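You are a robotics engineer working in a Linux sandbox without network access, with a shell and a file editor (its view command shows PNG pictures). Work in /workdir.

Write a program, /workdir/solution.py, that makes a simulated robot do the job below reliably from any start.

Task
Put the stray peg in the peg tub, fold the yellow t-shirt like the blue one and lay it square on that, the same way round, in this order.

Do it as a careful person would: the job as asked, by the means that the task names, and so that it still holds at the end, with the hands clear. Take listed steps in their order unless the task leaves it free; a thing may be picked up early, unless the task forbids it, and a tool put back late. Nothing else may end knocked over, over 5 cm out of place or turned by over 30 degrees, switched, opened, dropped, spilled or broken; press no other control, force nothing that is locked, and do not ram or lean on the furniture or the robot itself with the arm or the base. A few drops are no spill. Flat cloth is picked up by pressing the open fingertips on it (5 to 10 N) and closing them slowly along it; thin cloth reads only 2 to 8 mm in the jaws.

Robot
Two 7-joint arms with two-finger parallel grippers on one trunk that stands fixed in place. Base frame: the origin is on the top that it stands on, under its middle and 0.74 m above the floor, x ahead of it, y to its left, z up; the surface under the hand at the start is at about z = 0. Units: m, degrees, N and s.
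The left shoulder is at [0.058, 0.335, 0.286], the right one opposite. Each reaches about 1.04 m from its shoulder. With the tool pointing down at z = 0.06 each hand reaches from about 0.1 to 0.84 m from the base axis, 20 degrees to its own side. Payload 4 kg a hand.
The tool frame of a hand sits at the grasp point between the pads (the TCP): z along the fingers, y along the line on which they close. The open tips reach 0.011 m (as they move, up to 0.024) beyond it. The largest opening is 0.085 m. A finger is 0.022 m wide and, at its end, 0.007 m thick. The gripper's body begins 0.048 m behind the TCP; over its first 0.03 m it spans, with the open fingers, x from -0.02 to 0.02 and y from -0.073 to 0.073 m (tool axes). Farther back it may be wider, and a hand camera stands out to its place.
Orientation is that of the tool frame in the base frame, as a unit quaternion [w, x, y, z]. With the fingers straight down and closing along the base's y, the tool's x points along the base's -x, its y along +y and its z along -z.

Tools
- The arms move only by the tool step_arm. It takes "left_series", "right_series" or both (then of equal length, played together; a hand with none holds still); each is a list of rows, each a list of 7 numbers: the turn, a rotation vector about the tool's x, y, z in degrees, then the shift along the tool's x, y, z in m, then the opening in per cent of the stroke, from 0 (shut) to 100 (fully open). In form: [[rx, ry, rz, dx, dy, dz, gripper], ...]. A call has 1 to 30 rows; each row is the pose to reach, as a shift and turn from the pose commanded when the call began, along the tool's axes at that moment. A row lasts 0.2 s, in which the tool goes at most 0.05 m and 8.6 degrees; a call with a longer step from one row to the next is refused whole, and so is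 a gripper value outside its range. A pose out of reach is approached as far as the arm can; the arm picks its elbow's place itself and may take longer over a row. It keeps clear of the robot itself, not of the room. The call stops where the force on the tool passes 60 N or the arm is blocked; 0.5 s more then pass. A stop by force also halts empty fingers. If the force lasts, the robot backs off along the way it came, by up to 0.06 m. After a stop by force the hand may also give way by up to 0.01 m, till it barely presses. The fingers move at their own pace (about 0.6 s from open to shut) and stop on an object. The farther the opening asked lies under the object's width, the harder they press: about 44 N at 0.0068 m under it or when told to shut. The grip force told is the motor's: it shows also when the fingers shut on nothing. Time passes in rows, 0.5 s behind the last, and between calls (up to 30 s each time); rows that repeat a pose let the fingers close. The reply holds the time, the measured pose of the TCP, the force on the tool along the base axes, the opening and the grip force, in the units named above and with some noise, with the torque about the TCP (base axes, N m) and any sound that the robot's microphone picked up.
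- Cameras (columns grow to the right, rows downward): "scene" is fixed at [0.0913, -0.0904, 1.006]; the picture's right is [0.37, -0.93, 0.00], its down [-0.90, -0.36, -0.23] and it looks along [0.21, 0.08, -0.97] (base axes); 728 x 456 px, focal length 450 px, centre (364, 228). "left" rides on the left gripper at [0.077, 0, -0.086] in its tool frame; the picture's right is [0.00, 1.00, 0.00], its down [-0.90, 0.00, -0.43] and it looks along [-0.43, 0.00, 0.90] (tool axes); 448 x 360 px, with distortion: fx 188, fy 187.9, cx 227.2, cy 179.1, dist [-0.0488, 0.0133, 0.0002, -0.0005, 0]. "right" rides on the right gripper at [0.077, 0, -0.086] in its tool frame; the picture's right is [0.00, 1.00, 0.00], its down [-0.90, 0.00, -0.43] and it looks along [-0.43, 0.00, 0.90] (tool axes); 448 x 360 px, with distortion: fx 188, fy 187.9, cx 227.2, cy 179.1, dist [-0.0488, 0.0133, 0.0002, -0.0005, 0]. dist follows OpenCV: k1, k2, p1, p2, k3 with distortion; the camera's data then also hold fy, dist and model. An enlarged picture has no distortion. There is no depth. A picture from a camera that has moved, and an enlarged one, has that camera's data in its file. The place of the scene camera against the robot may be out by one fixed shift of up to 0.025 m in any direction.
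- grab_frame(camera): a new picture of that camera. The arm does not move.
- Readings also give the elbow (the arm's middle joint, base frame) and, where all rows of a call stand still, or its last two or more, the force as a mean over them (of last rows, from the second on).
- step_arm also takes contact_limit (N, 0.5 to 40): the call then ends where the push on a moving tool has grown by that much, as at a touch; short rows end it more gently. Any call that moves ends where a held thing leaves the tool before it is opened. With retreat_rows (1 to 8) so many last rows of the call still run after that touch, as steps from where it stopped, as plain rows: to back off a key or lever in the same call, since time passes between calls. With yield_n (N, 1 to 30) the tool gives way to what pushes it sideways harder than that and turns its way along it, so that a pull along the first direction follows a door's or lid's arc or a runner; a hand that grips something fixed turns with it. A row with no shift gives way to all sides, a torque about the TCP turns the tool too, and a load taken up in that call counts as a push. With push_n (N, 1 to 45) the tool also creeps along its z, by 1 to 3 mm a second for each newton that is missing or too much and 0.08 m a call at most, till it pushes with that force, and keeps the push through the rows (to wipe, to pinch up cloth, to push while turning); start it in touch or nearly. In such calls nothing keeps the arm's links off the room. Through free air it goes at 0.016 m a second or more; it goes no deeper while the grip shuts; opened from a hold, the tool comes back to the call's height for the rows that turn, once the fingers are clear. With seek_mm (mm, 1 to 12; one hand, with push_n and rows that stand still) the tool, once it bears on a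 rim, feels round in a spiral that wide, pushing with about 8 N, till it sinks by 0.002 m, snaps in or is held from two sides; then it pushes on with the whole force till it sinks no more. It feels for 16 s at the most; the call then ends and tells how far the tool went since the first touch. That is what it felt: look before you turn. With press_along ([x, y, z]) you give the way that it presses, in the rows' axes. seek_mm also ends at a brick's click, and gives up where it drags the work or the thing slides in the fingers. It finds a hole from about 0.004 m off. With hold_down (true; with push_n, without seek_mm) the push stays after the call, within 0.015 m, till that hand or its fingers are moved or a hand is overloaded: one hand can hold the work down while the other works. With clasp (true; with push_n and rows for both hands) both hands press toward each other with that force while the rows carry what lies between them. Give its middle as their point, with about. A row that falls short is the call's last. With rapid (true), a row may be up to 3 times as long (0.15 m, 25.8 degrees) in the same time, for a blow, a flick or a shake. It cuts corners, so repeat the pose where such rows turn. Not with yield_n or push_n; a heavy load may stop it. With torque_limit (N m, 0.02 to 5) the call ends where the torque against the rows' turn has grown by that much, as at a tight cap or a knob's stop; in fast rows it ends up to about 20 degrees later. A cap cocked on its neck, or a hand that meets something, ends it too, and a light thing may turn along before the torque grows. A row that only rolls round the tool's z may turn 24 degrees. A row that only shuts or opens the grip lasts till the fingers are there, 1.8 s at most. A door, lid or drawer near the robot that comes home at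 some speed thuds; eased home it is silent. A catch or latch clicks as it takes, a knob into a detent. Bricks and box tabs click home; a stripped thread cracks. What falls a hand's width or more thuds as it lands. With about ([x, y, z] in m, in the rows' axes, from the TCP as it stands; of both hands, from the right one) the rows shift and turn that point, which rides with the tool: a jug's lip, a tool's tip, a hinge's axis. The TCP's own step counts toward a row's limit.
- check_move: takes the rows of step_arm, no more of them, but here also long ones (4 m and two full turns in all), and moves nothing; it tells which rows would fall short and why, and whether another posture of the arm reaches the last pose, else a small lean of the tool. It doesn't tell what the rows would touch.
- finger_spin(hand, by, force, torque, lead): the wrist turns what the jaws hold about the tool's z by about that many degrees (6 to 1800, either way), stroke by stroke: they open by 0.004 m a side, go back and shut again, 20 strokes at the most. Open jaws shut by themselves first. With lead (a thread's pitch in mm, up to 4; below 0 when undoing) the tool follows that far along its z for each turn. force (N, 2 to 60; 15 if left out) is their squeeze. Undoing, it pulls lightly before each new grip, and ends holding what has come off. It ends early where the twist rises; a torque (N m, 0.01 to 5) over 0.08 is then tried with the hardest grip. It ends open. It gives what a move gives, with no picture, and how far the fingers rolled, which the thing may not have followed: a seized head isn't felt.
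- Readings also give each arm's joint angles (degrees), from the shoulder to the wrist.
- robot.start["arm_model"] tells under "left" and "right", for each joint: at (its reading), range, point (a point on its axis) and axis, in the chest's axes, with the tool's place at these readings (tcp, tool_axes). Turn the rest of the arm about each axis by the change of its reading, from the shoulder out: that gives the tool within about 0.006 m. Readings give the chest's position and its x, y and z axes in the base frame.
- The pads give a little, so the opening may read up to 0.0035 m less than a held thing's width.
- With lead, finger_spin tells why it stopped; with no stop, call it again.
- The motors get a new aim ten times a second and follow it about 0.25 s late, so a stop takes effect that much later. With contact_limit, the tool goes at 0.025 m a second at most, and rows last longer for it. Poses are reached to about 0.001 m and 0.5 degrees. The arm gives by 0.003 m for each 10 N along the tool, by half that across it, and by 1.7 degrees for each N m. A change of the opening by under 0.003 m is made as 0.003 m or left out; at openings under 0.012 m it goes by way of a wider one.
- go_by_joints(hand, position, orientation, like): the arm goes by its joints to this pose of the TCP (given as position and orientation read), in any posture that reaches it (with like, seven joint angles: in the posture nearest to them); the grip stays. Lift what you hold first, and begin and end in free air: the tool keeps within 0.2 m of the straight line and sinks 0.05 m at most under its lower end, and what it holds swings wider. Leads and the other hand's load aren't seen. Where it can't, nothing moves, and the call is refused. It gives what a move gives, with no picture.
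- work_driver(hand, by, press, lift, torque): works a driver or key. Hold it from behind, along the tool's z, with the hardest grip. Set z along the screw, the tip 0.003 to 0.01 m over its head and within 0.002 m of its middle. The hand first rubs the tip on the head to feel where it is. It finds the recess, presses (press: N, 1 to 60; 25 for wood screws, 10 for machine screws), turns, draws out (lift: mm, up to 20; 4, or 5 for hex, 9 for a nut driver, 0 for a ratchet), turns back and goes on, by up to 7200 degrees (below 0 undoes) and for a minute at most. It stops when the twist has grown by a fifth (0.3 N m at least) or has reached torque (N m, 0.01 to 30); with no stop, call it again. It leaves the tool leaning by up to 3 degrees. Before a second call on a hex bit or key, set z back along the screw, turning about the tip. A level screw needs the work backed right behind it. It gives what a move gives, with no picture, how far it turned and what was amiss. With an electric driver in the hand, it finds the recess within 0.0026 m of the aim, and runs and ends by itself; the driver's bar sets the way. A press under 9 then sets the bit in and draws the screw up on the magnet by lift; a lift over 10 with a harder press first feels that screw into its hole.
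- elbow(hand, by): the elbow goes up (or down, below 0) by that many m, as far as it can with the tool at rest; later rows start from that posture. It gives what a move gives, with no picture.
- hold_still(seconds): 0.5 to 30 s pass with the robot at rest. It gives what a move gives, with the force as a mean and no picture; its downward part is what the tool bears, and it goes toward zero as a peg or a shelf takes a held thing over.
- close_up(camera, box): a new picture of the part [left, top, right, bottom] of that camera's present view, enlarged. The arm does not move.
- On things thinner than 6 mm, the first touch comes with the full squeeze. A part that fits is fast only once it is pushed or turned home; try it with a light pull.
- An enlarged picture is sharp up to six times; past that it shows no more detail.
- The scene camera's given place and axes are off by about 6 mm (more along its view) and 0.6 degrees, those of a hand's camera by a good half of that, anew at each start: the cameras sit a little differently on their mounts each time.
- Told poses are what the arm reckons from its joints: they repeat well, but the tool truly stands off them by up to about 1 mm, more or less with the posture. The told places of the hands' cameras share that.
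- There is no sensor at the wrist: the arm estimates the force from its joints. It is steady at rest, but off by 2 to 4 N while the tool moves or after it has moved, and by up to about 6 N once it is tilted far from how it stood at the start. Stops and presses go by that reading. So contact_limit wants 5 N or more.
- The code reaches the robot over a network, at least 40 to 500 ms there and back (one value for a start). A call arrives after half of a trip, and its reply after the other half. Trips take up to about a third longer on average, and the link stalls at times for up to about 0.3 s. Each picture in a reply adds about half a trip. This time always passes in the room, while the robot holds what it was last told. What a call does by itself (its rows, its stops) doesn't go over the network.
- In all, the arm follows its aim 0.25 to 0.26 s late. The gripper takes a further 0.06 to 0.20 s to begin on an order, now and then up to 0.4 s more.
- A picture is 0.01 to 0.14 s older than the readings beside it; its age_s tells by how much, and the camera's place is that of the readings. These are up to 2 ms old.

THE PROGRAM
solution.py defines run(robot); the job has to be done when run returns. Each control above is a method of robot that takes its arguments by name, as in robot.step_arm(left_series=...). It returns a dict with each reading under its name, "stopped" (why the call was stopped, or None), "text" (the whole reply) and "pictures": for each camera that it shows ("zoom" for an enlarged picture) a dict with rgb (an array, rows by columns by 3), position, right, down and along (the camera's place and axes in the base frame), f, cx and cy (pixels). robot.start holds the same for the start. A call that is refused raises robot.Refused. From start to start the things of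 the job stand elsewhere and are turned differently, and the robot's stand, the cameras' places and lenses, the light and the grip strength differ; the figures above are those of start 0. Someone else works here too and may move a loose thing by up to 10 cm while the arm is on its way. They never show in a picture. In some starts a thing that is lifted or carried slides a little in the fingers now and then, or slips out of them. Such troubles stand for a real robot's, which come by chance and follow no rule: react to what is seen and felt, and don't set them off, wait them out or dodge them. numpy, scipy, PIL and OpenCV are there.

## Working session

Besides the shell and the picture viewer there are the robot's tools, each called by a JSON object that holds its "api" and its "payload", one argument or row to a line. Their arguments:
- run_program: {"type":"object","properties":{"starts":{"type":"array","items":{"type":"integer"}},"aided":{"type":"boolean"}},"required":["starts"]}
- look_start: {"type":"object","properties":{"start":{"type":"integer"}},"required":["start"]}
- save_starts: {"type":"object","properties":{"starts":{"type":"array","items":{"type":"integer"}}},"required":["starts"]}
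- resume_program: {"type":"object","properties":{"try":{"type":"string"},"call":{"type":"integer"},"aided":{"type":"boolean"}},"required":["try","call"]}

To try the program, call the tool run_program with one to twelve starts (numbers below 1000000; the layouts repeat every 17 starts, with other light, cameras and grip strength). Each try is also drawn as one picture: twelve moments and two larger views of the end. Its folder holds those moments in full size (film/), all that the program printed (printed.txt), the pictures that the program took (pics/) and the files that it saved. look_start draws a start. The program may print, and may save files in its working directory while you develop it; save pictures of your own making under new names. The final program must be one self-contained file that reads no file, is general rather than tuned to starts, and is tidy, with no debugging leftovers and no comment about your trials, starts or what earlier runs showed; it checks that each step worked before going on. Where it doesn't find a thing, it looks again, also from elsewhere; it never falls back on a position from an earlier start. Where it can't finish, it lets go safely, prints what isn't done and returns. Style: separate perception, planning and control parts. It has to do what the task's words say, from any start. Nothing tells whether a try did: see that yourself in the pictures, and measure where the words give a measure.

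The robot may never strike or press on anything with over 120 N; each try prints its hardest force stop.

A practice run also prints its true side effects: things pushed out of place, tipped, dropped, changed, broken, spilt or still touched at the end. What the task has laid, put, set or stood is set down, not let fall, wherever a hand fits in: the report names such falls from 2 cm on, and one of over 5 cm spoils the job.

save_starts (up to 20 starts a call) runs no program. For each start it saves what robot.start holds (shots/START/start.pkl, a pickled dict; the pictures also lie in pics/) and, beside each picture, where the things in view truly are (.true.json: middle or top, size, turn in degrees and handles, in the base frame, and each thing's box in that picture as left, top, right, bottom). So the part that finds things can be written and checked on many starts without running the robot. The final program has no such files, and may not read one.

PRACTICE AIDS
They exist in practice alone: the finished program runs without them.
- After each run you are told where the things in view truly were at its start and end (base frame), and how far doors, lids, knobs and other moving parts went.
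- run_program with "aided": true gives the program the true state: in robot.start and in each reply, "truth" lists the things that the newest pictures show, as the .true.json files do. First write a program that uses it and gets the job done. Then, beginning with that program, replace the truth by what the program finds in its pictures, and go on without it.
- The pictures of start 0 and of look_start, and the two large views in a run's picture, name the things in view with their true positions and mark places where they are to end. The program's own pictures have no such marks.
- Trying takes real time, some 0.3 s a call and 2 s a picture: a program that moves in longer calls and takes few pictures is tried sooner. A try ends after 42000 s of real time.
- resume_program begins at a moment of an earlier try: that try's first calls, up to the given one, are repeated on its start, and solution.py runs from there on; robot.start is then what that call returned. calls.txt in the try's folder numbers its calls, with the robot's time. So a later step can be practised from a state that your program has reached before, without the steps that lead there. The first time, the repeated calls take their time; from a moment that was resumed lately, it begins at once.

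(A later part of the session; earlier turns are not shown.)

```bash
cd /workdir; cat src/13_shirt.py src/11_relief.py
```

```text
# ======================================================================================
# Perception: how the shirt lies
# ======================================================================================

SHIRT_LENGTH, HEM_WIDTH = 0.41, 0.305
# The left half of the flat shirt's outline: the origin is between the collar's tips, x points from the hem to there.
PATTERN = {"hem": [(-SHIRT_LENGTH, 0), (-SHIRT_LENGTH, HEM_WIDTH / 2)],
           "side": [(-SHIRT_LENGTH, HEM_WIDTH / 2), (-0.185, 0.156)],
           "sleeve": [(-0.172, 0.19), (-0.1, 0.228), (-0.04, 0.135)],
           "shoulder": [(-0.04, 0.135), (0, 0.052), (-0.008, 0)]}
LANDMARKS = {"hem": vec(-SHIRT_LENGTH, HEM_WIDTH / 2), "sleeve": vec(-0.1, 0.228)}
PINCH_GAP = 0.045


@dataclass
class Spot:
    """A place on the shirt's edge to pinch, with the direction from there into the cloth."""
    xy: np.ndarray
    inward: np.ndarray
    merit: float = 0.0
    index: int = 0
    sleeve: float = 0.0  # the chance that it is a sleeve's end
    base: float = 0.0  # the height of what it lies on

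    @property
    def held(self):
        """Where the inner finger comes down."""
        return self.xy + self.inward * PINCH_GAP / 2


def edge_spots(relief):
    """Every point of the outline, with a merit that is high at thin, sharp corners."""
    grid, outline = relief.grid, relief.outline
    mask = relief.mask.astype("f4")
    reach = 0.016 / grid.cell
    cover = blur(mask, reach)
    thickness = grid.read(blur(np.clip(relief.height, 0, 0.05) * mask, reach), outline) / grid.read(cover, outline)
    inward = unit(np.stack([-grid.read(g, outline) for g in np.gradient(cover)], -1))
    sharp = 0.5 - grid.read(cover, outline)
    exposed = 0.5 - grid.read(blur(mask, 2.5 * reach), outline)
    merit = 2 * sharp + 2 * exposed - excess(thickness - 0.006) / 0.03
    inset = np.clip(0.03 * sharp, 0.003, 0.01)[:, None]
    return [Spot(*values) for values in zip(outline + inset * inward, inward, merit, itertools.count())]


def surroundings(relief, places, reach):
    """For each place, the share of the table round it that the cloth covers, and its mean height there."""
    weights = np.exp(-cdist(places, relief.points[::7], "sqeuclidean") / (2 * reach ** 2))
    heights = np.clip(relief.height[relief.mask][::7], 0, 0.05)
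    return weights.sum(1) * 7 * relief.grid.cell ** 2 / (2 * np.pi * reach ** 2), weights @ heights / weights.sum(1)


def corner_shapes(relief, corners):
    """What tells a sleeve's end from other corners: it is blunt but stands out far, has a notch and
    no long straight edge beside it, and is thicker than what lies round it."""
    outline, index = relief.outline, np.array([spot.index for spot in corners])
    close, near, wide = (surroundings(relief, outline[index], reach) for reach in (0.01, 0.03, 0.064))
    notch = ndimage.maximum_filter1d(surroundings(relief, outline, 0.014)[0], 101, mode="wrap")[index]
    sides = outline[(index[:, None, None] + np.outer((1, -1), np.arange(3, 65))) % len(outline)]
    sides = sides - sides[:, :, :1]
    chords = unit(sides[:, :, -1:])
    bows = np.abs(sides[..., 0] * chords[..., 1] - sides[..., 1] * chords[..., 0]).max(-1)
    return np.c_[close[0], wide[0], notch, 30 * np.minimum(bows, 0.04).sum(1), 30 * (close[1] - near[1])]


def along_polyline(points, step):
    points = np.asarray(points, float)
    run = np.r_[0, np.cumsum(length(np.diff(points, axis=0)))]
    return np.stack([np.interp(np.arange(step / 2, run[-1], step), run, e) for e in points.T], -1)


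def edge_distance(relief):
    """The distance from the outline for each cell, below zero on the cloth."""
    inside, outside = (ndimage.distance_transform_edt(m) for m in (relief.mask, ~relief.mask))
    return blur(outside - inside, 1) * relief.grid.cell


@dataclass
class Fit(Frame):
    """The pattern laid over the shirt; matches tells what share of each of its parts lies on the outline."""
    matches: dict
    misfit: float


def fit_pattern(relief, edge):
    """Lay the pattern over the shirt, which may hang over the table's edge and may be drawn out at its hem."""
    parts = [(name, point * (1, side)) for name, line in PATTERN.items()
             for point in along_polyline(line, 0.012) for side in (1, -1)]
    names, points = (np.array(column) for column in zip(*parts))
    weights, slack = np.where(names == "sleeve", 0.5, 1.0), np.where(names == "hem", 0.022, 0.0)
    farthest = np.where(points[:, 0] > -0.08, max(edge, relief.points[:, 0].max() - 0.006), np.inf)
    distance = edge_distance(relief)

    def gaps(x):
        places = Frame(x[:2], 200 * x[2]).world(points + (0.19, 0))
        gap = relief.grid.read(distance, np.c_[np.minimum(places[:, 0], farthest), places[:, 1]])
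        return gap - 0.8 * np.clip(gap, -slack, 0)

    def refined(x, scale):
        return least_squares(lambda y: weights * gaps(y), x, loss="cauchy", f_scale=scale, max_nfev=12)

    middle = relief.points.mean(0)
    rough = sorted((refined(np.r_[middle, angle / 200], 0.02) for angle in range(0, 360, 20)), key=lambda r: r.cost)
    x = min((refined(r.x, 0.005) for r in rough[:4]), key=lambda r: r.cost).x
    matches = {name: float((np.abs(gaps(x)[names == name]) < 0.014).mean()) for name in PATTERN}
    misfit = float(np.average(np.minimum(np.abs(gaps(x)), 0.03), weights=weights))
    return Fit(Frame(x[:2], 200 * x[2]).world((0.19, 0)), float(wrap(200 * x[2])), matches, misfit)


def print_place(relief):
    """Where the print on the shirt's front shows, or None."""
    red = morph(Colours(relief.rgb).red & relief.mask, cv2.MORPH_OPEN, 2)
    return relief.grid.cells[red].mean(0) if red.sum() * relief.grid.cell ** 2 > 0.0002 else None


def spot_near(spots, place, reach):
    """The best spot within reach of a place, or None."""
    return max((s for s in spots if length(s.xy - place) < reach), key=lambda s: s.merit, default=None)


def hem_likeness(relief, a, b):
    """Above zero if the outline from corner a to corner b is straight, thin, as long as the hem
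    and square at both ends."""
    outline = np.roll(relief.outline, -a.index, 0)
    last = (b.index - a.index) % len(outline)
    chord = outline[last] - outline[0]
    if not (0.235 < length(chord) < 0.33 and last * STEP < 1.25 * length(chord)):
        return -1.0
    inward = left_of(unit(chord))
    bow = (outline[:last] - outline[0]) @ inward
    sides = outline[-36] - outline[0], outline[(last + 36) % len(outline)] - outline[last]
    skew = max(abs(wrap(bearing(side) - bearing(inward))) for side in sides)
    thickness = np.median(relief.grid.read(relief.height, outline[:last] + 0.015 * inward))
    return min(1 + bow.min() / 0.03, 1 - bow.max() / 0.017, 1 - skew / 26, 1 - thickness / 0.014,
               3 * (min(a.merit, b.merit) - 0.3))


@dataclass
class Sighting:
    """What is made out of the shirt at one look; edge is how far ahead the table ends."""
    relief: Relief
    edge: float

    @cached_property
    def spots(self):
        return edge_spots(self.relief)

    @cached_property
    def corners(self):
        """The best corners of the outline, best first."""
        found = []
        for spot in sorted(self.spots, key=lambda s: -s.merit):
            if len(found) < 9 and all(length(spot.xy - other.xy) > 0.055 for other in found):
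                found.append(spot)
        return found

    @cached_property
    def fit(self):
        return fit_pattern(self.relief, self.edge)

    @cached_property
    def face_up(self):
        return print_place(self.relief) is not None

    def landmarks(self, name, reach):
        """The hem's corners or the sleeves' ends by the pattern, left one first; None unless both show."""
        pair = [spot_near(self.spots, self.fit.world(LANDMARKS[name] * (1, OUTWARD[h])), reach) for h in HANDS]
        return pair if all(pair) else None

    def farthest(self, direction):
        return max(self.spots, key=lambda spot: spot.xy @ direction)

    def far_hem(self, place):
        """The hem's corners if it lies across the far end of a shirt that was laid from a place, else None."""
        ends = [self.farthest(heading(place.angle - 35 * OUTWARD[h])) for h in HANDS]
        ahead, across = place.local([spot.xy for spot in ends]).T
        square = ahead.mean() > 0.22 and np.ptp(ahead) < 0.07 and abs(across.mean()) < 0.07
        return ends if square and abs(np.ptp(across) - HEM_WIDTH + 0.01) < 0.04 else None

    def likely_hem(self):
        """The corners between which the outline is most like the hem, or None."""
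        likeness, pair = max(((hem_likeness(self.relief, *pair), pair) for pair in itertools.permutations(self.corners, 2)),
                             key=lambda option: option[0])
        return pair if likeness > 0 else None

    @cached_property
    def cuffed(self):
        """Whether the hem of a shirt that is spread out is turned up along its edge."""
        band = self.fit.world(np.dstack(np.meshgrid(np.arange(-0.04, 0.04, 0.003) - SHIRT_LENGTH, np.linspace(-0.11, 0.11, 15))))
        heights = self.relief.grid.read(self.relief.height * morph(self.relief.mask, cv2.MORPH_ERODE, 2), band)
        return np.median(np.sort(heights)[:, -3]) > 0.0098

    def lies_flat(self):
        """Whether the body lies spread and smooth; a sleeve may be turned in."""
        relief, fit = self.relief, self.fit
        along, across = fit.local(relief.points).T
        heights = relief.height[relief.mask][(np.abs(across) < 0.085) & (along < -0.04) & (along > -0.33)]
        least = {"hem": 0.6, "side": 0.88, "shoulder": 0.45}
        log('  flat? mis %.1f ang %.0f' % (fit.misfit * 1000, fit.angle), np.round(list(fit.matches.values()), 1), 'up' if self.face_up else 'down', 'CUFF' * int(self.cuffed), len(heights) and np.percentile(heights, [50, 90, 98]).round(4))  # DBG
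        return (fit.misfit < 0.009 and all(fit.matches[name] >= share for name, share in least.items())
                and (np.percentile(heights, (90, 98)) < (0.0095, 0.015)).all() and not self.cuffed)


@dataclass
class Strip(Frame):
    """A shirt whose sides are turned in, measured in the frame in which it lay flat."""
    points: np.ndarray

    @classmethod
    def of(cls, relief, frame):
        return cls(frame.origin, frame.angle, frame.local(relief.points))

    def edges(self, start, end):
        """How far it reaches to the left and to the right between two places along it."""
        across = self.points[(self.points[:, 0] > start) & (self.points[:, 0] < end), 1]
        return vec(across.max(), across.min()) if len(across) else np.zeros(2)

    def sides(self, start, end):
        """Its left and its right edge at each centimetre between two places along it."""
        return np.array([self.edges(x, x + 0.01) for x in np.arange(start, end - 0.005, 0.01)]).reshape(-1, 2)

    def ends(self, across, width=0.02):
        """Where it begins and ends along a line."""
        along = self.points[np.abs(self.points[:, 1] - across) < width / 2, 0]
        return vec(along.min(), along.max()) if len(along) else np.zeros(2)

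    @property
    def extent(self):
        """Where it begins and ends as a whole."""
        return vec(self.points[:, 0].min(), self.points[:, 0].max())

    def along(self, start, end, middles):
        """The same, measured in a frame that runs along a middle line given between two places."""
        slope, offset = np.polyfit(np.linspace(start - end, end - start, len(middles)) / 2, middles, 1)
        frame = Frame(self.world(((start + end) / 2, offset)), self.angle + np.degrees(0.8 * slope))
        frame.origin = frame.world((-(start + end) / 2, 0))
        return Strip(frame.origin, frame.angle, frame.local(self.world(self.points)))

    def squared(self, start, end):
        """The same, measured along its own middle line between two places."""
        return self.along(start, end, self.sides(start, end).mean(1))

    def by_open_side(self, sign):
        """The same, measured along the shirt's middle line as the side that is not yet turned in shows it."""
        return self.along(-0.37, -0.21, self.sides(-0.37, -0.21)[:, int(sign > 0)] + sign * HEM_WIDTH / 2)


def strip_faults(strip, pile):
    """How far a strip is from making a neat packet; each measure is 1 at the limit."""
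    upper, lower = strip.sides(-0.23, -0.05), strip.sides(-0.38, -0.23)
    left, right = np.median(upper, 0)
    both = np.vstack([upper, lower])
    return {"width": abs(left - right - pile.size[1]) / 0.025,
            "sides": max(both[:, 0].max() - left, right - both[:, 1].min()) / 0.015,
            "hem": (left - right - np.ptp(lower, axis=1).min()) / 0.09}


def packet_faults(packet, pile):
    """How far a folded shirt is from being as large as the pile, with straight sides; 1 is the limit."""
    start, end = packet.extent
    sides = packet.sides(start + 0.035, end - 0.035)
    if len(sides) < 8:
        return {"length": np.inf}
    left, right = np.median(sides, 0)
    return {"length": abs(end - start - pile.size[0]) / 0.025, "width": abs(left - right - pile.size[1]) / 0.025,
            "sides": max(packet.points[:, 1].max() - left, right - packet.points[:, 1].min()) / 0.015,
            "square": max(left - sides[:, 0].min(), sides[:, 1].max() - right) / 0.03}


def stray_blue(plates, pile):
    """The area of blue cloth that shows well outside the place where the pile was measured."""
    grid = plates[0].grid
    away = np.abs(pile.distance(grid.cells) - 0.12) < 0.1
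    return min((away & (p.lifted(Colours(p.rgb).blue & p.seen, grid, 0.03) > 0.5)).sum() for p in plates) * grid.cell ** 2


def stack_faults(relief, pile):
    """How far the shirt is from lying neatly on the pile, front up and collar toward the blue one's; 1 is the limit."""
    relief = replace(relief, mask=morph(relief.mask, cv2.MORPH_OPEN, 0.004 / relief.grid.cell))
    packet, mark = Strip.of(relief, pile), print_place(relief)
    start, end = packet.extent
    if mark is None or pile.local(mark)[0] < 0 or end - start < 0.16:
        return {"way round": np.inf}
    sides, own = packet.sides(start + 0.035, end - 0.035), packet.squared(start + 0.035, end - 0.035)
    edges = np.r_[start, end, np.percentile(sides, (10, 90), axis=0).ravel()]
    wanted = np.r_[vec(-0.5, 0.5) * pile.size[0], vec(0.5, -0.5, 0.5, -0.5) * pile.size[1]]
    return {**packet_faults(own, pile), "edges": np.abs(edges - wanted).max() / 0.025,
            "turn": abs(own.angle - pile.angle) / 8, "collar": abs(own.local(mark)[1]) / 0.025,
            "smooth": (np.percentile(relief.height[relief.mask], 98) - pile.top) / 0.065}


# ======================================================================================
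# Perception: the table from above
# ======================================================================================

TABLE_GREY = vec(130, 124, 104)
STEP = 0.003  # between the points of an outline


class Colours:
    """Sorts the pixels of a balanced picture by what they may show."""

    def __init__(self, rgb):
        self.rgb = blur(rgb, 0.7) + 4
        r, g, b = np.moveaxis(self.rgb, -1, 0)
        self.warm, self.deep = np.log(r / g), np.log(g / b)
        self.vivid = self.deep + (g - b) / 100
        yellowish = (self.warm > 0.08 * self.deep) & (self.warm < 0.28 + 0.11 * self.deep) & (r > 42)
        cloth = self.vivid[yellowish & (self.vivid > 1.3) & (r > 110)]
        least = min(1.5, 0.15 + 0.6 * np.median(cloth)) if len(cloth) > 500 else 1.5
        self.yellow = yellowish & (self.vivid > least - 0.2 * np.clip((r - 140) / 40, 0, 1))
        self.red = self.warm > 0.42 + 0.3 * self.deep
        self.blue = (self.warm < -0.15) & (self.deep < 0.15)
        self.grey = (np.abs(self.warm - 0.22 * self.deep) < 0.14) & (self.deep < 0.9) & (g > 45) & ~self.yellow


def disc(radius):
    size = 2 * int(round(radius)) + 1
    return cv2.getStructuringElement(cv2.MORPH_ELLIPSE, (size, size))


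def morph(mask, operation, radius):
    return cv2.morphologyEx(mask.astype("u1"), operation, disc(radius)) > 0


def blobs(mask, least=1):
    """The connected parts of a mask with at least so many cells, largest first."""
    _, labels, stats, _ = cv2.connectedComponentsWithStats(mask.astype("u1"))
    sizes = stats[:, cv2.CC_STAT_AREA]
    return [labels == k for k in np.argsort(-sizes) if k and sizes[k] >= least]


def largest(mask):
    parts = blobs(mask)
    return parts[0] if parts else np.zeros_like(mask)


def enclosing_box(grid, mask, top=0.0):
    """The smallest box round a mask, directed along its longer side."""
    middle, size, angle = cv2.minAreaRect(np.argwhere(mask).astype("f4"))
    size = (np.array(size) + 1) * grid.cell
    return Box(grid.place(middle), angle + 90 * (size[1] > size[0]), np.sort(size)[::-1], top)


@dataclass
class Plate:
    """What a camera sees from one place (eye), drawn as if all of it lay on the table."""
    grid: Grid
    rgb: np.ndarray
    seen: np.ndarray
    eye: np.ndarray

    @classmethod
    def of(cls, views, grid):
        """Join views from one place; close-ups count for more than the whole picture."""
        points = grid.points()
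        total, weights = np.zeros(points.shape, "f4"), np.zeros(grid.shape, "f4")
        for view in views:
            pixel = length(view.position - points.mean((0, 1))) / view.focal[0]
            sharp = blur(view.rgb, max(0.3, 0.45 * grid.cell / pixel))
            inside = cv2.distanceTransform(view.shows(points).astype("u1"), cv2.DIST_L2, 3)
            weight = np.minimum(inside, 5) * (view.focal[0] / 200) ** 6
            total += weight[..., None] * view.sample(sharp, points)
            weights += weight
        return cls(grid, np.clip(total / np.maximum(weights, 1e-6)[..., None], 0, 255), weights > 0, views[0].position)

    def lifted(self, image, grid, z):
        """An image of this plate drawn on another grid, as if all of it lay at the height z."""
        stretch = np.asarray(self.eye[2] / (self.eye[2] - z))[..., None]
        index = self.grid.index(self.eye[:2] + (grid.cells - self.eye[:2]) * stretch)
        return cv2.remap(np.asarray(image, "f4"), index[..., ::-1].astype("f4"), None, cv2.INTER_LINEAR)


@dataclass
class Relief:
    """Where a cloth lies, how high it is there, and how it looks from straight above."""
    grid: Grid
    mask: np.ndarray
    height: np.ndarray
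    rgb: np.ndarray

    @property
    def area(self):
        return self.mask.sum() * self.grid.cell ** 2

    @property
    def points(self):
        return self.grid.cells[self.mask]

    @cached_property
    def outline(self):
        """Evenly spaced points along the edge, counter-clockwise."""
        contours, _ = cv2.findContours(self.mask.astype("u1"), cv2.RETR_EXTERNAL, cv2.CHAIN_APPROX_NONE)
        edge = self.grid.place(max(contours, key=len)[:, 0, ::-1])
        edge = ndimage.gaussian_filter1d(edge, 1.5, axis=0, mode="wrap")
        edge = np.vstack([edge, edge[:1]])
        run = np.r_[0, np.cumsum(length(np.diff(edge, axis=0)))]
        return np.stack([np.interp(np.arange(0, run[-1], STEP), run, e) for e in edge.T], -1)


def smoothed_costs(costs, step, jump):
    """Sum the costs of the levels along rows and columns, with penalties for changing level."""
    total = np.zeros_like(costs)
    for axis, way in itertools.product((1, 2), (1, -1)):
        run = np.zeros_like(np.moveaxis(costs, axis, 0)[0])
        for cost, out in zip(np.moveaxis(costs, axis, 0)[::way], np.moveaxis(total, axis, 0)[::way]):
            run -= run.min(0)
            best = np.minimum(run, jump)
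            best[1:] = np.minimum(best[1:], run[:-1] + step)
            best[:-1] = np.minimum(best[:-1], run[1:] + step)
            run = cost + best
            out += run
    return total


def weave(plate, mask):
    """The fine pattern of the cloth in the mask, as far as it changes from left to right."""
    inner = morph(mask, cv2.MORPH_ERODE, 1).astype("f4")

    def mean(image, across, along):
        total, weight = (cv2.GaussianBlur(i, (0, 0), across, sigmaY=along) for i in (image * inner, inner))
        return total / (weight + 1e-4)

    grey = log_grey(plate.rgb)
    detail = (mean(grey, 0.7, 0.7) - mean(grey, 2.5, 0.7)) * inner
    return detail / np.sqrt(mean(detail ** 2, 2, 2) + 1e-6)


def relief_of(plates, masks, lowest, highest):
    """Measure a cloth that shows in the masks of two plates, by matching its weave level by level."""
    base = plates[0].grid
    places = base.cells[masks[0] & masks[1]]
    grid = Grid.over(places.min(0) - 0.03, places.max(0) + 0.03, base.cell)
    layers = [np.dstack([weave(p, m), m]) for p, m in zip(plates, masks)]
    levels = np.arange(lowest, highest, 0.002)
    costs = np.empty((len(levels), *grid.shape), "f4")
    for k, z in enumerate(levels):
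        a, b = (p.lifted(layer, grid, z) for p, layer in zip(plates, layers))
        costs[k] = 0.15 * np.maximum(a[..., 1], b[..., 1]) - blur(a[..., 0] * b[..., 0], 1.8)
    costs = smoothed_costs(costs, 0.3, 3.5)
    best = costs.argmin(0).clip(1, len(levels) - 2)
    below, here, above = (np.take_along_axis(costs, best[None] + k, 0)[0] for k in (-1, 0, 1))
    height = levels[best] + 0.002 * np.clip(0.5 * (below - above) / (below - 2 * here + above + 1e-6), -1, 1)
    height = cv2.medianBlur(height.astype("f4"), 5)
    mask = np.logical_and(*(p.lifted(m, grid, height) > 0.5 for p, m in zip(plates, masks)))
    mask = ndimage.binary_fill_holes(largest(morph(mask, cv2.MORPH_OPEN, 2)))
    return Relief(grid, mask, height, sum(p.lifted(p.rgb, grid, height) for p in plates) / 2)


def lowest_plane(relief):
    """The plane (slopes in x and y, and height at the origin) on which a spread cloth seems to lie."""
    inner = morph(relief.mask, cv2.MORPH_ERODE, 4)
    places, heights = relief.grid.cells[inner][::20], relief.height[inner][::20] - 0.004
    middle = places.mean(0)

    def misfit(plane):
        above = heights - (places - middle) @ plane[:2] - plane[2]
        return np.where(above > 0, 0.12 * above, -0.88 * above).mean() + 0.2 * plane[:2] @ plane[:2] + 4 * plane[2] ** 2

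    plane = minimize(misfit, np.zeros(3), method="Powell").x
    return np.r_[plane[:2], plane[2] - middle @ plane[:2]]


def rescaled(grid, error, eye):
    """The grid that is right for things whose heights, seen from eye, were measured too high by error."""
    scale = eye[2] / (eye[2] - error)
    return Grid(eye[:2] + (grid.corner - eye[:2]) * scale, grid.shape, grid.cell * scale)


def levelled(relief, floor, eye):
    """The relief with what is left of the cameras' errors taken out, so that the floor lies at z = 0."""
    error = relief.grid.cells @ floor[:2] + floor[2]
    return replace(relief, grid=rescaled(relief.grid, error[relief.mask].mean(), eye), height=relief.height - error)


def shirt_mask(plate):
    """Where the yellow shirt shows, its print included."""
    colours, cell = Colours(plate.rgb), plate.grid.cell
    shirt = largest(morph(colours.yellow & plate.seen, cv2.MORPH_OPEN, 0.003 / cell))
    for patch in blobs(colours.red & morph(shirt, cv2.MORPH_CLOSE, 0.03 / cell), 10):
        blurred, rim = (morph(patch, cv2.MORPH_DILATE, reach / cell) for reach in (0.005, 0.01))
        if shirt[rim & ~blurred].mean() > 0.45 and patch.sum() * cell ** 2 < 0.0048:
            shirt |= blurred
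    shirt |= (colours.rgb[..., 0] > 160) & morph(shirt, cv2.MORPH_CLOSE, 0.016 / cell)
    return ndimage.binary_fill_holes(morph(shirt, cv2.MORPH_CLOSE, 0.003 / cell))
```

```bash
cd /workdir; cat src/30_control.py src/31_eyes.py src/40_job.py src/dbg.py dev/s6.py
```

```text
# ======================================================================================
# Control
# ======================================================================================

@dataclass
class To:
    """A waypoint; what is left out stays as it is. Without a lean, the hand leans as near to the
    wish as its arm allows. It takes at least so many rows of at most that step to get there."""
    p: np.ndarray = None
    side: float = None
    lean: np.ndarray = None
    gap: float = None
    wish: tuple = (0, 0)
    rows: int = 1
    step: float = None

    def after(self, hand, pose):
        lean = self.lean
        if lean is None:
            lean = pose.lean if self.p is None else easy_lean(hand, self.p, self.wish)
        return Pose(pose.p if self.p is None else self.p, pose.side if self.side is None else self.side,
                    np.array(lean, float), pose.gap if self.gap is None else self.gap)


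def to(pose, **how):
    return To(p=pose.p, side=pose.side, lean=pose.lean, gap=pose.gap, **how)


def joined(stages):
    """One set of ways from several that follow each other."""
    return {hand: [w for stage in stages for w in stage[hand]] for hand in stages[0]}


class Arms:
    """Moves both hands through waypoints given in the base frame."""

    def __init__(self, robot):
        self.robot = robot
        self.state = robot.hold_still(seconds=0.5)
        self.aim = {h: self.measured(h, self.gap(h) if self.gap(h) > 0.015 else 0.0) for h in HANDS}
        self.unsure = set()  # hands whose aim is only known from a reading

    def position(self, hand):
        return self.measured(hand, 0.0).p

    def gap(self, hand):
        return self.state[hand + "_finger_gap"]

    def force(self, hand):
        return np.array(self.state[hand + "_contact_force"])

    def measured(self, hand, gap):
        rotation = Rotation.from_quat(np.roll(self.state[hand + "_orientation"], -1))
        fingers = rotation.apply([0, 0, 1.0])
        lean = unit(fingers[:2]) * np.degrees(np.arccos(np.clip(-fingers[2], -1, 1)))
        side = bearing((tilt(lean).inv() * rotation).apply([1.0, 0, 0]))
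        roll = -OUTWARD[hand] * self.state[hand + "_joint angles"][6]
        p = self.state[hand + "_position"] + tip_offset(lean)
        about = neutral_side(hand, p, lean) + roll
        return Pose(p, about + wrap(side - about), lean, gap)

    @staticmethod
    def between(hand, start, end):
        """Close poses along the straight way, leaning more where the arm would else be cramped."""
        poses = [start.toward(end, t) for t in np.linspace(0, 1, 11)]
        allowed = 0.5 + max(arm_strain(hand, q.p, q.lean) for q in (start, end))
        return [q if arm_strain(hand, q.p, q.lean) <= allowed else replace(q, lean=easy_lean(hand, q.p, q.lean))
                for q in poses]

    def rows(self, ways, fast):
        """The poses, row by row, that take the hands through their waypoints in step."""
        rows = {h: [self.aim[h]] for h in ways}
        for stage in itertools.zip_longest(*ways.values(), fillvalue=To()):
            lines = {h: self.between(h, rows[h][-1], w.after(h, rows[h][-1])) for h, w in zip(ways, stage)}
            needs = [[max(np.hypot(b.side - a.side, length(b.lean - a.lean)) / (22 if fast else 7.5),
                          length(b.p - a.p) / (w.step or (0.12 if fast else 0.045)), w.rows / 10)
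                      for a, b in zip(line, line[1:])] for line, w in zip(lines.values(), stage)]
            passed = np.r_[0, np.cumsum(np.max(needs, 0))]
            marks = np.interp(np.linspace(0, passed[-1], int(np.ceil(passed[-1] - 1e-6)) + 1)[1:], passed, range(11))
            for h, line in lines.items():
                rows[h] += [line[k].toward(line[k + 1], mark - k) for mark in marks for k in [min(int(mark), 9)]]
        return {h: poses[1:] for h, poses in rows.items()}

    def series(self, rows):
        """Rows of poses as the steps from the present aim that the robot takes."""
        out = {}
        for hand, poses in rows.items():
            origin, back = self.aim[hand].tcp, self.aim[hand].rotation.inv()
            out[hand + "_series"] = [[*(back * q.rotation).as_rotvec(degrees=True).tolist(),
                                      *back.apply(q.tcp - origin).tolist(),
                                      float(min(100, 100 * q.gap / STROKE))] for q in poses]
        return out

    def move(self, ways, fast=False, **options):
        """Take each hand of ways through its waypoints; tell whether all were reached."""
        rows = self.rows(ways, fast)
        if fast:
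            options["rapid"] = True
        for first in range(0, len(next(iter(rows.values()))), 30):
            part = {h: poses[first:first + 30] for h, poses in rows.items()}
            self.state = self.robot.step_arm(**self.series(part), **options)
            short = bool(self.state["stopped"]) or "out of reach" in self.state["text"]
            for h, poses in part.items():
                self.aim[h] = self.aim_at_stop(h, poses) if short else poses[-1]
            note(self, list(part))  # DBG
            if short:
                return False
        return True

    def aim_at_stop(self, hand, poses):
        """What a hand aims at after it was stopped on its way through these poses."""
        if "on the row's line" not in self.state["text"]:
            self.unsure.add(hand)
            return self.measured(hand, poses[-1].gap)
        way = [a.toward(b, t) for a, b in zip([self.aim[hand]] + poses, poses) for t in np.linspace(0, 1, 31)]
        place = self.position(hand)
        return min(way, key=lambda q: length(q.p - place))

    def travel(self, ways):
        """Move fast through free air, one hand after the other where the arms would else meet."""
        def room(order):
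            now, least = dict(self.aim), 0.03
            for part in order:
                for poses in zip(*self.rows(part, False).values()):
                    now.update(zip(part, poses))
                    least = min(least, room_between(now))
            return round(float(least), 3)

        orders = [[ways]] + [[{h: ways[h]} for h in hands] for hands in itertools.permutations(ways)]
        if len(max(orders, key=room)) > 1: log('  in turn', [room(o) for o in orders])  # DBG
        return all(self.move(part, fast=True) for part in max(orders, key=room))

    def reaches(self, ways):
        """Whether the robot finds every waypoint in reach; nothing moves."""
        rows = self.rows(ways, True)
        stride = -(-len(next(iter(rows.values()))) // 30)
        try:
            reply = self.robot.check_move(**self.series({h: r[::-stride][::-1] for h, r in rows.items()}))
        except self.robot.Refused:
            return True
        if "fall short" in reply["text"]: log('  check:', reply['text'][:200])  # DBG
        return "fall short" not in reply["text"]

    def straighten(self, hand):
        """Give an arm its aim anew if that is unsure, or if its elbow has swung aside."""
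        joints, aim = self.state[hand + "_joint angles"], self.aim[hand]
        if abs(joints[2]) < 20 and hand not in self.unsure:
            return
        with suppress(self.robot.Refused):
            self.state = self.robot.go_by_joints(
                hand=hand, position=aim.tcp.tolist(), orientation=np.roll(aim.rotation.as_quat(), 1).tolist(),
                like=[joints[0] - joints[2], joints[1], 0.0, joints[3], 0.0, joints[5], joints[6]])
            self.unsure.discard(hand)
            if self.state["stopped"]:
                self.aim[hand] = self.aim_at_stop(hand, [aim])
        log('  straighten', hand, joints, self.state[hand + "_joint angles"]); note(self, [hand])  # DBG


class Eyes:
    """Takes pictures with the hands' cameras and corrects them."""

    def __init__(self, robot):
        self.robot = robot
        self.mounting = {h: np.zeros(6) for h in HANDS}
        self.gains = {h: np.ones(3) for h in HANDS}

    def adjusted(self, view):
        return view.corrected(self.mounting).balanced(self.gains[view.hand])

    def whole(self, hand):
        return View.of(hand, self.robot.grab_frame(camera=hand)["pictures"][hand])

    def close_ups(self, whole, points, zoom=2.4):
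        """Enlarged pictures that together show the points."""
        size = vec(*whole.rgb.shape[1::-1])
        pixels = whole.project(points)
        low, high = np.clip([pixels.min(0) - 6, pixels.max(0) + 6], 0, size)
        counts = np.clip(np.ceil((high - low) * zoom / size), 1, 2).astype(int)
        tile = np.maximum((high - low) / counts + 8, size / 5)
        views = []
        for index in np.ndindex(*counts):
            corner = np.clip(low + (high - low) * (np.array(index) + 0.5) / counts - tile / 2, 0, size - tile)
            box = [int(v) for v in (*corner, *(corner + tile))]
            views.append(View.of(whole.hand, self.robot.close_up(camera=whole.hand, box=box)["pictures"]["zoom"]))
        return views

    def plate(self, views, grid):
        return Plate.of([self.adjusted(v) for v in views], grid)


# ======================================================================================
# The job
# ======================================================================================

WHOLE_TABLE = Grid.over((0.0, -0.8), (0.8, 0.9), 0.003)
MOST_HOLDS = 60  # at spreading the shirt, in all
STRICTNESS = (0.85, 0.9, 0.95, 1.0, 1.0, 1.1)  # the largest fault that is let pass in each go at folding it
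WISHES = ((0.06, 0), (0.14, -8), (0.02, 10))  # the y and the direction at which it is best laid, go by go


class Job:
    def __init__(self, robot):
        self.arms, self.eyes = Arms(robot), Eyes(robot)
        self.start_views = [View.of(h, robot.start["pictures"][h]) for h in HANDS]
        self.layout = None
        self.shirt_zone = around((0.4, 0.1), 0.22)
        self.floor = np.zeros(3)
        self.laid = Laid()
        self.wish = WISHES[0]
        self.missed = []
        self.holds = 0

    # ---- looking ---------------------------------------------------------------------

    def rise(self):
        """Take hands that are near the table up, and away from the robot."""
        low = [h for h, aim in self.arms.aim.items() if aim.p[2] < 0.15]
        if low:
            self.arms.travel({h: [To(p=vec(max(aim.p[0], 0.2), aim.p[1], 0.17), wish=aim.lean)]
                              for h, aim in self.arms.aim.items() if h in low})

    def watch(self, zone):
        """Hold both cameras side by side, facing a zone of the table; returns their whole views."""
        self.rise()
        self.arms.travel({h: [To(p=q.p, side=q.side, wish=q.lean), To(gap=q.gap, rows=2)]
                          for h, q in viewpoints(zone).items()})
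        for hand in HANDS:
            self.arms.straighten(hand)
        return [self.eyes.whole(h) for h in HANDS]

    def shirt_close_ups(self, view, zoom=2.4):
        shirt = WHOLE_TABLE.points()[shirt_mask(self.eyes.plate([view], WHOLE_TABLE))]
        return self.eyes.close_ups(view, shirt, zoom) if len(shirt) else []

    def survey(self):
        """Calibrate the cameras, and find the table's edges, the tub and the pile."""
        arms, eyes = self.arms, self.eyes
        arms.move({h: [To(p=vec(0.4, 0.1 + 0.19 * OUTWARD[h], 0.42), side=90 * np.sign(arms.aim[h].side),
                          gap=STROKE), To()] for h in HANDS}, fast=True)
        views = [eyes.whole(h) for h in HANDS]
        close = [c for v in views for c in self.shirt_close_ups(v, 1)]
        views += self.watch(around((0.47, 0.1), 0.22))
        close += [c for v in views[2:] for c in self.shirt_close_ups(v, 1)]
        views += self.start_views
        dump('calib', (views, close))  # DBG
        eyes.gains = {h: colour_gains([eyes.plate([v], WHOLE_TABLE) for v in views if v.hand == h]) for h in HANDS}
        eyes.mounting = calibrate([v.balanced(eyes.gains[v.hand]) for v in views + close],
                                  Grid.over((0.1, -0.35), (0.66, 0.65), 0.0015))
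        plates = [eyes.plate([v], WHOLE_TABLE) for v in views]
        self.layout = Layout(table_top(plates), None, None)
        self.note_things(plates)
        for spot in ((0.35, 0.0), (0.35, 0.3), (0.5, 0.0), (0.5, 0.3)):
            if self.layout.tub is None or self.layout.pile is None:
                self.note_things([eyes.plate([v], WHOLE_TABLE) for v in self.watch(around(spot, 0.22))])
        if self.layout.tub is None or self.layout.pile is None:
            raise Failure("the tub or the pile was not found")
        log('layout', self.layout)  # DBG

    def note_things(self, plates):
        """Bring the places of the tub and the pile up to date, each from the best view of it."""
        for name, find in (("tub", find_tub), ("pile", find_pile)):
            known = getattr(self.layout, name)
            found = [(length(box.origin - p.eye[:2]), k, box) for k, p in enumerate(plates)
                     for box in [find(p, self.layout.table)]
                     if box is not None and (known is None or (box.size > known.size - 0.012).all())]
            if found and (known is None or not same_place(known, min(found)[2])):
                setattr(self.layout, name, min(found)[2])

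    def plate_near(self, hand, spot, reach=0.16):
        """A fine top view round a spot, from where the hand is."""
        grid = Grid.over(spot - reach, spot + reach, 0.001)
        return self.eyes.plate([self.eyes.whole(hand)], grid)

    # ---- the peg ---------------------------------------------------------------------

    def search_peg(self):
        """The peg's box where it lies about, or None."""
        fine = Grid.over((0.0, -0.6), (0.7, 0.7), 0.0015)
        for spot in ((0.25, 0.0), (0.45, 0.0), (0.25, 0.3)):
            views = self.watch(around(spot, 0.2))
            self.note_things([self.eyes.plate([v], WHOLE_TABLE) for v in views])
            for view in views[::-1]:
                below = np.array([(x, view.position[1] + y, 0) for x in (0.04, 0.66) for y in (-0.35, 0.2)])
                peg = find_peg(self.eyes.plate([view] + self.eyes.close_ups(view, below, 1.6), fine), self.layout.table)
                if peg is not None:
                    return peg
        return None

    def handiest(self, hand, p, closing, gap):
        """The easier of the two poses at p in which a hand closes along a bearing."""
        side = self.arms.aim[hand].side
        return min(grasp_poses(hand, p, closing, gap), key=lambda way: way[0] + abs(way[1].side - side) / 500)[1]

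    def pick_peg(self, hand, peg):
        """Go over the peg, aim anew till it lies where it was seen, and take it; tell if it is held."""
        arms = self.arms
        for _ in range(4):
            grasp = self.handiest(hand, at(peg.origin, 0.026), peg.angle + 90, 0.034)
            log('peg', peg, grasp, awkwardness(hand, grasp))  # DBG
            over = grasp.p - 0.135 * finger_axis(grasp.lean)
            arms.travel({hand: [To(p=over, side=grasp.side, wish=grasp.lean, gap=0.05), To()],
                         OTHER[hand]: [to(ASIDE[OTHER[hand]])]})
            aimed, peg = peg, find_peg(self.plate_near(hand, peg.origin), self.layout.table)
            if peg is None:
                return False
            if same_place(peg, aimed):
                break
        else:
            return False
        slant = abs(finger_axis(grasp.lean)[:2] @ heading(peg.angle + 90))
        place = at(peg.origin, 0.026 + slant * grasp.gap / 4)
        side = grasp.side + wrap(2 * (peg.angle - grasp.side)) / 2
        return arms.move({hand: [To(p=place - 0.05 * finger_axis(grasp.lean), side=side, lean=grasp.lean, gap=grasp.gap, rows=3),
                                 To(p=place, lean=grasp.lean, rows=3), To(gap=0, rows=4)]}) and self.holds_peg(hand)

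    def holds_peg(self, hand):
        return 0.005 < self.arms.gap(hand) < 0.025

    def set_peg_in_tub(self, hand):
        """Carry the held peg, level as it lay, over the tub's middle and lower it till it touches."""
        arms = self.arms
        grasp, tub = arms.aim[hand], self.layout.tub
        height = grasp.p[2]
        if not arms.move({hand: [To(p=at(grasp.p, 0.11), wish=grasp.lean)]}):
            return
        for _ in range(4):
            side = self.handiest(hand, at(tub.origin, height), tub.angle + 90, 0.0).side
            lean = easy_lean(hand, at(tub.origin, height), Frame(vec(0, 0), side - grasp.side).world(grasp.lean))
            if not arms.move({hand: [To(p=at(tub.origin, 0.13), side=side, wish=lean), To()]}):
                return
            aimed, tub = tub, find_tub_below(self.plate_near(hand, tub.origin, 0.22), tub)
            log('tub', tub)  # DBG
            if tub is None:
                tub = self.look_for_tub(hand, aimed)
            elif same_place(tub, aimed):
                break
        self.layout.tub = tub
        if self.holds_peg(hand) and arms.move({hand: [To(p=at(tub.origin, height + 0.016), lean=lean)]}):
            arms.move({hand: [To(p=at(tub.origin, height - 0.002), lean=lean, rows=4)]}, contact_limit=6)
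            arms.move({hand: [To(p=arms.aim[hand].p + vec(0, 0, 0.001), lean=lean, gap=0.028, rows=3),
                              To(p=at(tub.origin, 0.1), lean=lean), To(p=at(tub.origin, 0.22), wish=lean)]})

    def look_for_tub(self, hand, tub):
        """Look from higher up for a tub that is no longer where it was."""
        self.arms.move({hand: [To(p=at(tub.origin, 0.36)), To()]})
        return find_tub(self.eyes.plate([self.eyes.whole(hand)], WHOLE_TABLE), self.layout.table) or tub

    def peg_is_stowed(self, hand):
        """Look into the tub from close above."""
        tub = self.layout.tub
        if length(self.arms.position(hand)[:2] - tub.origin) > 0.03:
            self.arms.travel({hand: [To(p=at(tub.origin, 0.22)), To()], OTHER[hand]: [to(ASIDE[OTHER[hand]])]})
        return peg_in_tub(self.plate_near(hand, tub.origin), tub)

    def stow_peg(self):
        for _ in range(6):
            peg, tub = self.search_peg(), self.layout.tub
            hand = "right" if (peg or tub).origin[1] + tub.origin[1] < 0.3 else "left"
            held = peg is not None and self.pick_peg(hand, peg)
            if held:
                self.set_peg_in_tub(hand)
            self.let_go(hand)
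            if (held or peg is None) and self.peg_is_stowed(hand):
                return
        raise Failure("the peg could not be put in the tub")

    def let_go(self, hand):
        """Open a hand, having first lowered to the table whatever it still holds."""
        aim = self.arms.aim[hand]
        if aim.gap == 0:
            if self.arms.gap(hand) > 0.0008 and aim.p[2] > 0.035:
                self.arms.move({hand: [To(p=at(aim.p, 0.08), wish=aim.lean)]})
                self.arms.move({hand: [To(p=at(aim.p, 0.028), wish=aim.lean)]}, contact_limit=6)
            self.arms.move({hand: [To(gap=0.028, rows=3)]})
import time as _time, pickle as _pickle
_T0 = _time.time(); _log = open('log.txt', 'w')
def log(*a): print(*a, file=_log, flush=True)
def note(s, hs):
    st = s.state
    extra = [l for l in st['text'].split('\n') if 'as much as was asked' not in l and not l.startswith(('time', 'left_', 'right_', 'chest', 'left joints', 'right joints', 'stops so', 'hardest press'))]
    log(f"  [{st['time']:.1f} {_time.time()-_T0:.0f}s]", *[f"| {h[0]} {np.round(s.position(h),3)} s{s.aim[h].side:.0f} l{np.round(s.aim[h].lean)} d{np.round((s.position(h)-s.aim[h].p)*1000)} g{s.gap(h)*1000:.1f} F{st[h+'_contact_force']} e{st[h+'_elbow'][1]:.2f}" for h in hs], *(['\n    >>', extra, [st[h+'_joint angles'] for h in hs]] if extra else []))
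import dataclasses as _dc
def _plain(o):
    if _dc.is_dataclass(o): return {'__c': type(o).__name__, **{f.name: _plain(getattr(o, f.name)) for f in _dc.fields(o)}}
    if isinstance(o, dict): return {k: _plain(v) for k, v in o.items()}
    if isinstance(o, (list, tuple)): return [_plain(v) for v in o]
    if isinstance(o, np.ndarray) and o.ndim == 3 and o.shape[2] == 3 and o.size > 9000: return np.clip(o + .5, 0, 255).astype('u1')
    return o
def dump(name, obj): _pickle.dump(_plain(obj), open(name + '.pkl', 'wb'))
_N = [0]; _TRUTH = {}
class Spy:
    def __init__(s, r): s._r = r
    def __getattr__(s, k):
        f = getattr(s._r, k)
        if k not in ('grab_frame', 'close_up'): return f
        def g(**kw):
            r = f(**kw)
            for t in r.get('truth', []):
                if 'centre' in t: _TRUTH[t['name']] = t
            return r
        return g
def snapshot(job, plates, relief):
    _N[0] += 1; t = _TRUTH.get('yellow t-shirt', {})
    dump('look%02d' % _N[0], dict(plates=plates, relief=relief, layout=job.layout, truth=dict(_TRUTH), laid=job.laid, floor=job.floor, mounting=job.eyes.mounting, gains=job.eyes.gains, time=job.arms.state['time']))
    log('LOOK', _N[0], 'area %.3f' % relief.area, 'open', t.get('lies_open'), 'floor', job.floor.round(4))
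def held_snapshot(job):
    job.eyes.robot.grab_frame(camera='scene'); t = _TRUTH.get('yellow t-shirt')
    log('HELD span %.3f' % job.span(), [round(job.arms.gap(h) * 1000, 1) for h in HANDS], t and {h: np.round(length(np.array(t['own_corners'] + [t['neck']]) - job.arms.position(h)) * 100).astype(int).tolist() for h in HANDS})
def show(f): return ' '.join('%s=%.1f' % (k[:3], v) for k, v in f.items())
def _unplain(o):
    if isinstance(o, dict) and '__c' in o: return globals()[o['__c']](**{k: _unplain(v) for k, v in o.items() if k != '__c'})
    if isinstance(o, dict): return {k: _unplain(v) for k, v in o.items()}
    if isinstance(o, list): return [_unplain(v) for v in o]
    return o
def restore(robot):
    import glob
    f = min(glob.glob('/workdir/dev/states/*.pkl'), key=lambda f: abs(float(f.split('/')[-1][:-4]) - robot.start['time']))
    s = _unplain(_pickle.load(open(f, 'rb'))); log('RESUME', s['name'], robot.start['time'])
    robot.start['pictures'] = {h: dict(rgb=np.zeros((4, 4, 3)), right=[1, 0, 0], down=[0, 1, 0], along=[0, 0, 1], position=[0, 0, 0], f=1, cx=1, cy=1) for h in HANDS}
    job = Job(Spy(robot)); job.layout, job.floor, job.laid, job.shirt_zone = s['layout'], s['floor'], s['laid'], s['zone']
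    job.eyes.mounting, job.eyes.gains = s['mounting'], s['gains']
    return job, s
_P = [0]
def shots(job, name, cams=HANDS):
    for c in cams:
        _P[0] += 1; cv2.imwrite('shot%02d_%s_%s.png' % (_P[0], name, c), np.asarray(job.eyes.robot.grab_frame(camera=c)['pictures'][c]['rgb'])[..., ::-1])
MOST_HOLDS=12; STRICTNESS=(1.3,)
_run=run
def run(robot):
    try: _run(Spy(robot))
    except Exception:
        import traceback; log(traceback.format_exc())
    log('TRUTH',_TRUTH.get('yellow t-shirt'),_TRUTH.get('folded blue t-shirt'))
    log('done')
def print(*a,**k):
    import builtins
    builtins.print(*a,**k) if k else log('RESULT',*a)
```

```bash
cd /workdir; cat dev/sum.sh dev/see.py dev/t36.py dev/t40.py dev/env.py dev/ed.py; ls runs | tail; ls runs/043* | head -30
```

```text
#!/bin/bash
for d in /workdir/runs/$1_*; do echo "== $(basename $d)"; grep -E 'HELD|MISSED|>>|check|FAIL|RESULT|HALF|STRIP|PACKET|FINAL|PLAN|Trace|Error' $d/log.txt | sed -E 's/PLAN ([a-z]+) .* (-?[0-9]+) ([0-9.]+)$/\1(\2,\3)/; s/HELD span ([0-9.]+).*/\1/' | cut -c1-170 | tr '\n' ' '; echo; done
"""see.py RUN[:start,..] [first last] [size] [h]: looks of runs, one row per start"""
from env import *
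def panel(f,size,hm=0.05,span=0.56):
    d=load(f); R=d['relief']; a,b,px=draw(R,size=size,hm=hm,span=span)
    t=d['truth'].get('yellow t-shirt')
    for im in (a,b):
        if t:
            for p,c in zip(t['own_corners']+[t['neck']],[(255,0,0),(255,255,0),(0,0,255),(255,0,255),(255,255,255)]): cv2.circle(im,px(p),3,c,-1)
        hf=f.replace('look','hold')
        if os.path.exists(hf):
            H=load(hf)
            for h,q in (H.pinches if hasattr(H,'pinches') else H).items():
                n=heading(q.side+90)*q.gap/2; cv2.line(im,px(q.p[:2]-n),px(q.p[:2]+n),(0,255,0) if h=='left' else (255,255,255),2)
    return a,b,d
if __name__=='__main__':
    run,_,st=sys.argv[1].partition(':'); A=sys.argv[2:]
    lo,hi=(int(A[0]),int(A[1])) if len(A)>1 else (1,99); size=int(A[2]) if len(A)>2 else 300; H='h' in A
    ds=[f'/workdir/runs/{run}_start{s}' for s in st.split(',')] if st else sorted(glob.glob(f'/workdir/runs/{run}_*'),key=lambda d:int(d.split('start')[1]))
    rows=[];labs=[]
    for d in ds:
        fs=sorted(glob.glob(d+'/look*.pkl')); fs=fs[lo:] if lo<0 else [f for f in fs if lo<=int(f[-6:-4])<=hi]
        ps=[panel(f,size,span=0.3 if 'z' in A else 0.56) for f in fs]
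        rows.append([p[0] for p in ps]); labs.append([f"{d.split('start')[1]}.{int(f[-6:-4])}" for f in fs])
        if H: rows.append([p[1] for p in ps]); labs.append(['']*len(ps))
    n=max(map(len,rows)); blank=np.zeros_like(rows[0][0])
    per=max(1,1650//(n*size))
    if H and per>1:
        rows=[r+[blank]*(n-len(r)) for r in rows]; labs=[l+['']*(n-len(l)) for l in labs]
    sheet([x for r in rows for x in r+[blank]*(n-len(r))],n*per,'/workdir/pics/a.png',labels=[x for l in labs for x in l+['']*(n-len(l))])
"""t36.py RUN:start ... : flat, half, strip, packet, final"""
from t33 import *
VERB[0]=False
rows=[]
for a_ in sys.argv[1:]:
  run,_,st=a_.partition(':')
  for s in st.split(','):
    D=f'/workdir/runs/{run}_start{s}'; txt=open(D+'/log.txt').read(); import re
    seq=re.findall(r'LOOK (\d+)|(HALF)',txt); ks=[int(seq[i-1][0]) for i,x in enumerate(seq) if x[1]]
    for k in ks[-int(os.environ.get('N',1)):]:
      A=[];B=[]
      for j in range(5):
        f=D+'/look%02d.pkl'%(k-1+j); w=[370,290,200,210,240][j]
        ok=os.path.exists(f) and (j<2 or ['STRIP','PACKET','FINAL'][j-2] in txt.split('LOOK %d '%(k-1+j))[1].split('LOOK')[0])
        if not ok: A.append(np.zeros((370,w,3),'u1')); B.append(A[-1]); continue
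        d=load(f); R=d['relief']
        if j==0: F=Sighting(R,d['layout'].edge).fit
        if j==4:
            t=d['truth'].get('folded blue t-shirt'); P=d['layout'].pile; F=Frame(vec(*t['centre'][:2]),t['yaw']-90) if t else P; R=replace(R,height=R.height-.042)
        a,b,px=upright(R,F,size=(w,370),mid=[-.21,-.21,-.21,-.12,0][j],hm=.04 if j<3 else .06,cell=.0013 if j<4 else .0011); marks(f,(a,b),px)
        if j==4:
            for im in (a,b): cv2.polylines(im,[np.array([px(F.world((x*.1145,y*.0945))) for x,y in((1,1),(1,-1),(-1,-1),(-1,1))])],True,(255,255,255),1)
        A.append(a); B.append(b)
      cv2.putText(A[0],f'{run}:{s}.{k-1}',(4,16),0,.55,(255,255,255),1)
      rows.append(np.hstack(A+B[int(os.environ.get('H',2)):4]))
im=np.vstack(rows); sc=min(1,1750/im.shape[1],1500/im.shape[0])
cv2.imwrite('/workdir/pics/a.png',cv2.resize(im,None,fx=sc,fy=sc,interpolation=cv2.INTER_AREA))
from see import *
import re
VERB[0]=False
for d in sorted(glob.glob('/workdir/runs/029_*'))+sorted(glob.glob('/workdir/runs/03[678]_*')):
    o=[]
    for f in sorted(glob.glob(d+'/look*.pkl')):
        L=load(f); R=L['relief']
        if R.area<.115: continue
        s=Sighting(R,L['layout'].edge)
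        if s.fit.misfit>.0125: continue
        band = s.fit.world(np.dstack(np.meshgrid(np.arange(-0.04, 0.04, 0.003) - SHIRT_LENGTH, np.linspace(-0.11, 0.11, 15))))
        h=R.grid.read(R.height*morph(R.mask,cv2.MORPH_ERODE,2),band)
        o.append('%s:%s m%.1f c%.1f%s'%(f[-6:-4],L['laid'].kind,s.fit.misfit*1000,np.median(np.sort(h)[:,-3])*1000,'*'*int(s.lies_flat())))
    print(d[-11:],*o)
import glob,sys,os,pickle,json
sys.path.insert(0,'/workdir/dev')
from viz import sheet
exec(compile(''.join(open(_f).read() for _f in sorted(glob.glob('/workdir/src/[0-9]*.py'))),'/workdir/solution.py','exec'))
np.set_printoptions(precision=3,suppress=True,linewidth=200)
VERB=[True]
def log(*a):
    if VERB[0]: print(*a)
def dump(*a): pass
def bgr(i): return np.ascontiguousarray(i[:,:,::-1])
def draw(R,hm=0.05,size=None,scale=1.0,span=0.56):
    """colour and height side by side, centred, fixed span; returns images and a point mapper"""
    c=(R.points.min(0)+R.points.max(0))/2; g=Grid.over(c-span/2,c+span/2,span/(size or 374))
    idx=R.grid.index(g.cells)[...,::-1].astype('f4')
    m=cv2.remap(R.mask.astype('u1'),idx,None,cv2.INTER_NEAREST)>0
    a=cv2.remap(R.rgb.astype('f4'),idx,None,cv2.INTER_LINEAR); a=np.where(m[...,None],a,a*0.45)
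    h=cv2.remap(R.height.astype('f4'),idx,None,cv2.INTER_LINEAR)
    b=cv2.applyColorMap(np.clip((h+0.003)/hm*255,0,255).astype('u1'),cv2.COLORMAP_TURBO)*m[...,None]
    px=lambda p:tuple(int(round(x)) for x in g.index(np.array(p)[:2])[::-1])
    return bgr(np.clip(a,0,255).astype('u1')),b.astype('u1'),px
def unplain(o):
    if isinstance(o,dict) and o.get('__c')=='Hold': o.setdefault('sleeves',{}); o.setdefault('sides',{})
    if isinstance(o,dict) and '__c' in o: return globals()[o['__c']](**{k:unplain(v) for k,v in o.items() if k!='__c'})
    if isinstance(o,dict): return {k:unplain(v) for k,v in o.items()}
    if isinstance(o,list): return [unplain(v) for v in o]
    return o
def load(p): return unplain(pickle.load(open(p,'rb')))
def show(f): return ' '.join('%s=%.1f' % (k[:3], v) for k, v in f.items())
import os; os.chdir('/workdir/src')
def sub(p,a,b):
    s=open(p).read(); assert a in s,(p,a); open(p,'w').write(s.replace(a,b))
def between(p,a,b,new):
    s=open(p).read(); i=s.index(a); j=s.index(b,i+1) if b else len(s); open(p,'w').write(s[:i]+new+s[j:])
def add(p,t): open(p,'a').write(t)
043_start72
043_start73
043_start74
043_start75
043_start76
043_start77
043_start78
043_start79
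043_start80
043_start81
runs/043_start70:
calib.pkl
calls.txt
film
film.png
hold01.pkl
hold02.pkl
hold03.pkl
hold04.pkl
hold05.pkl
hold06.pkl
hold07.pkl
log.txt
look01.pkl
look02.pkl
look03.pkl
look04.pkl
look05.pkl
look06.pkl
look07.pkl
look08.pkl
pics
pile.pkl
printed.txt
solution.py

runs/043_start71:
calib.pkl
calls.txt
film
```

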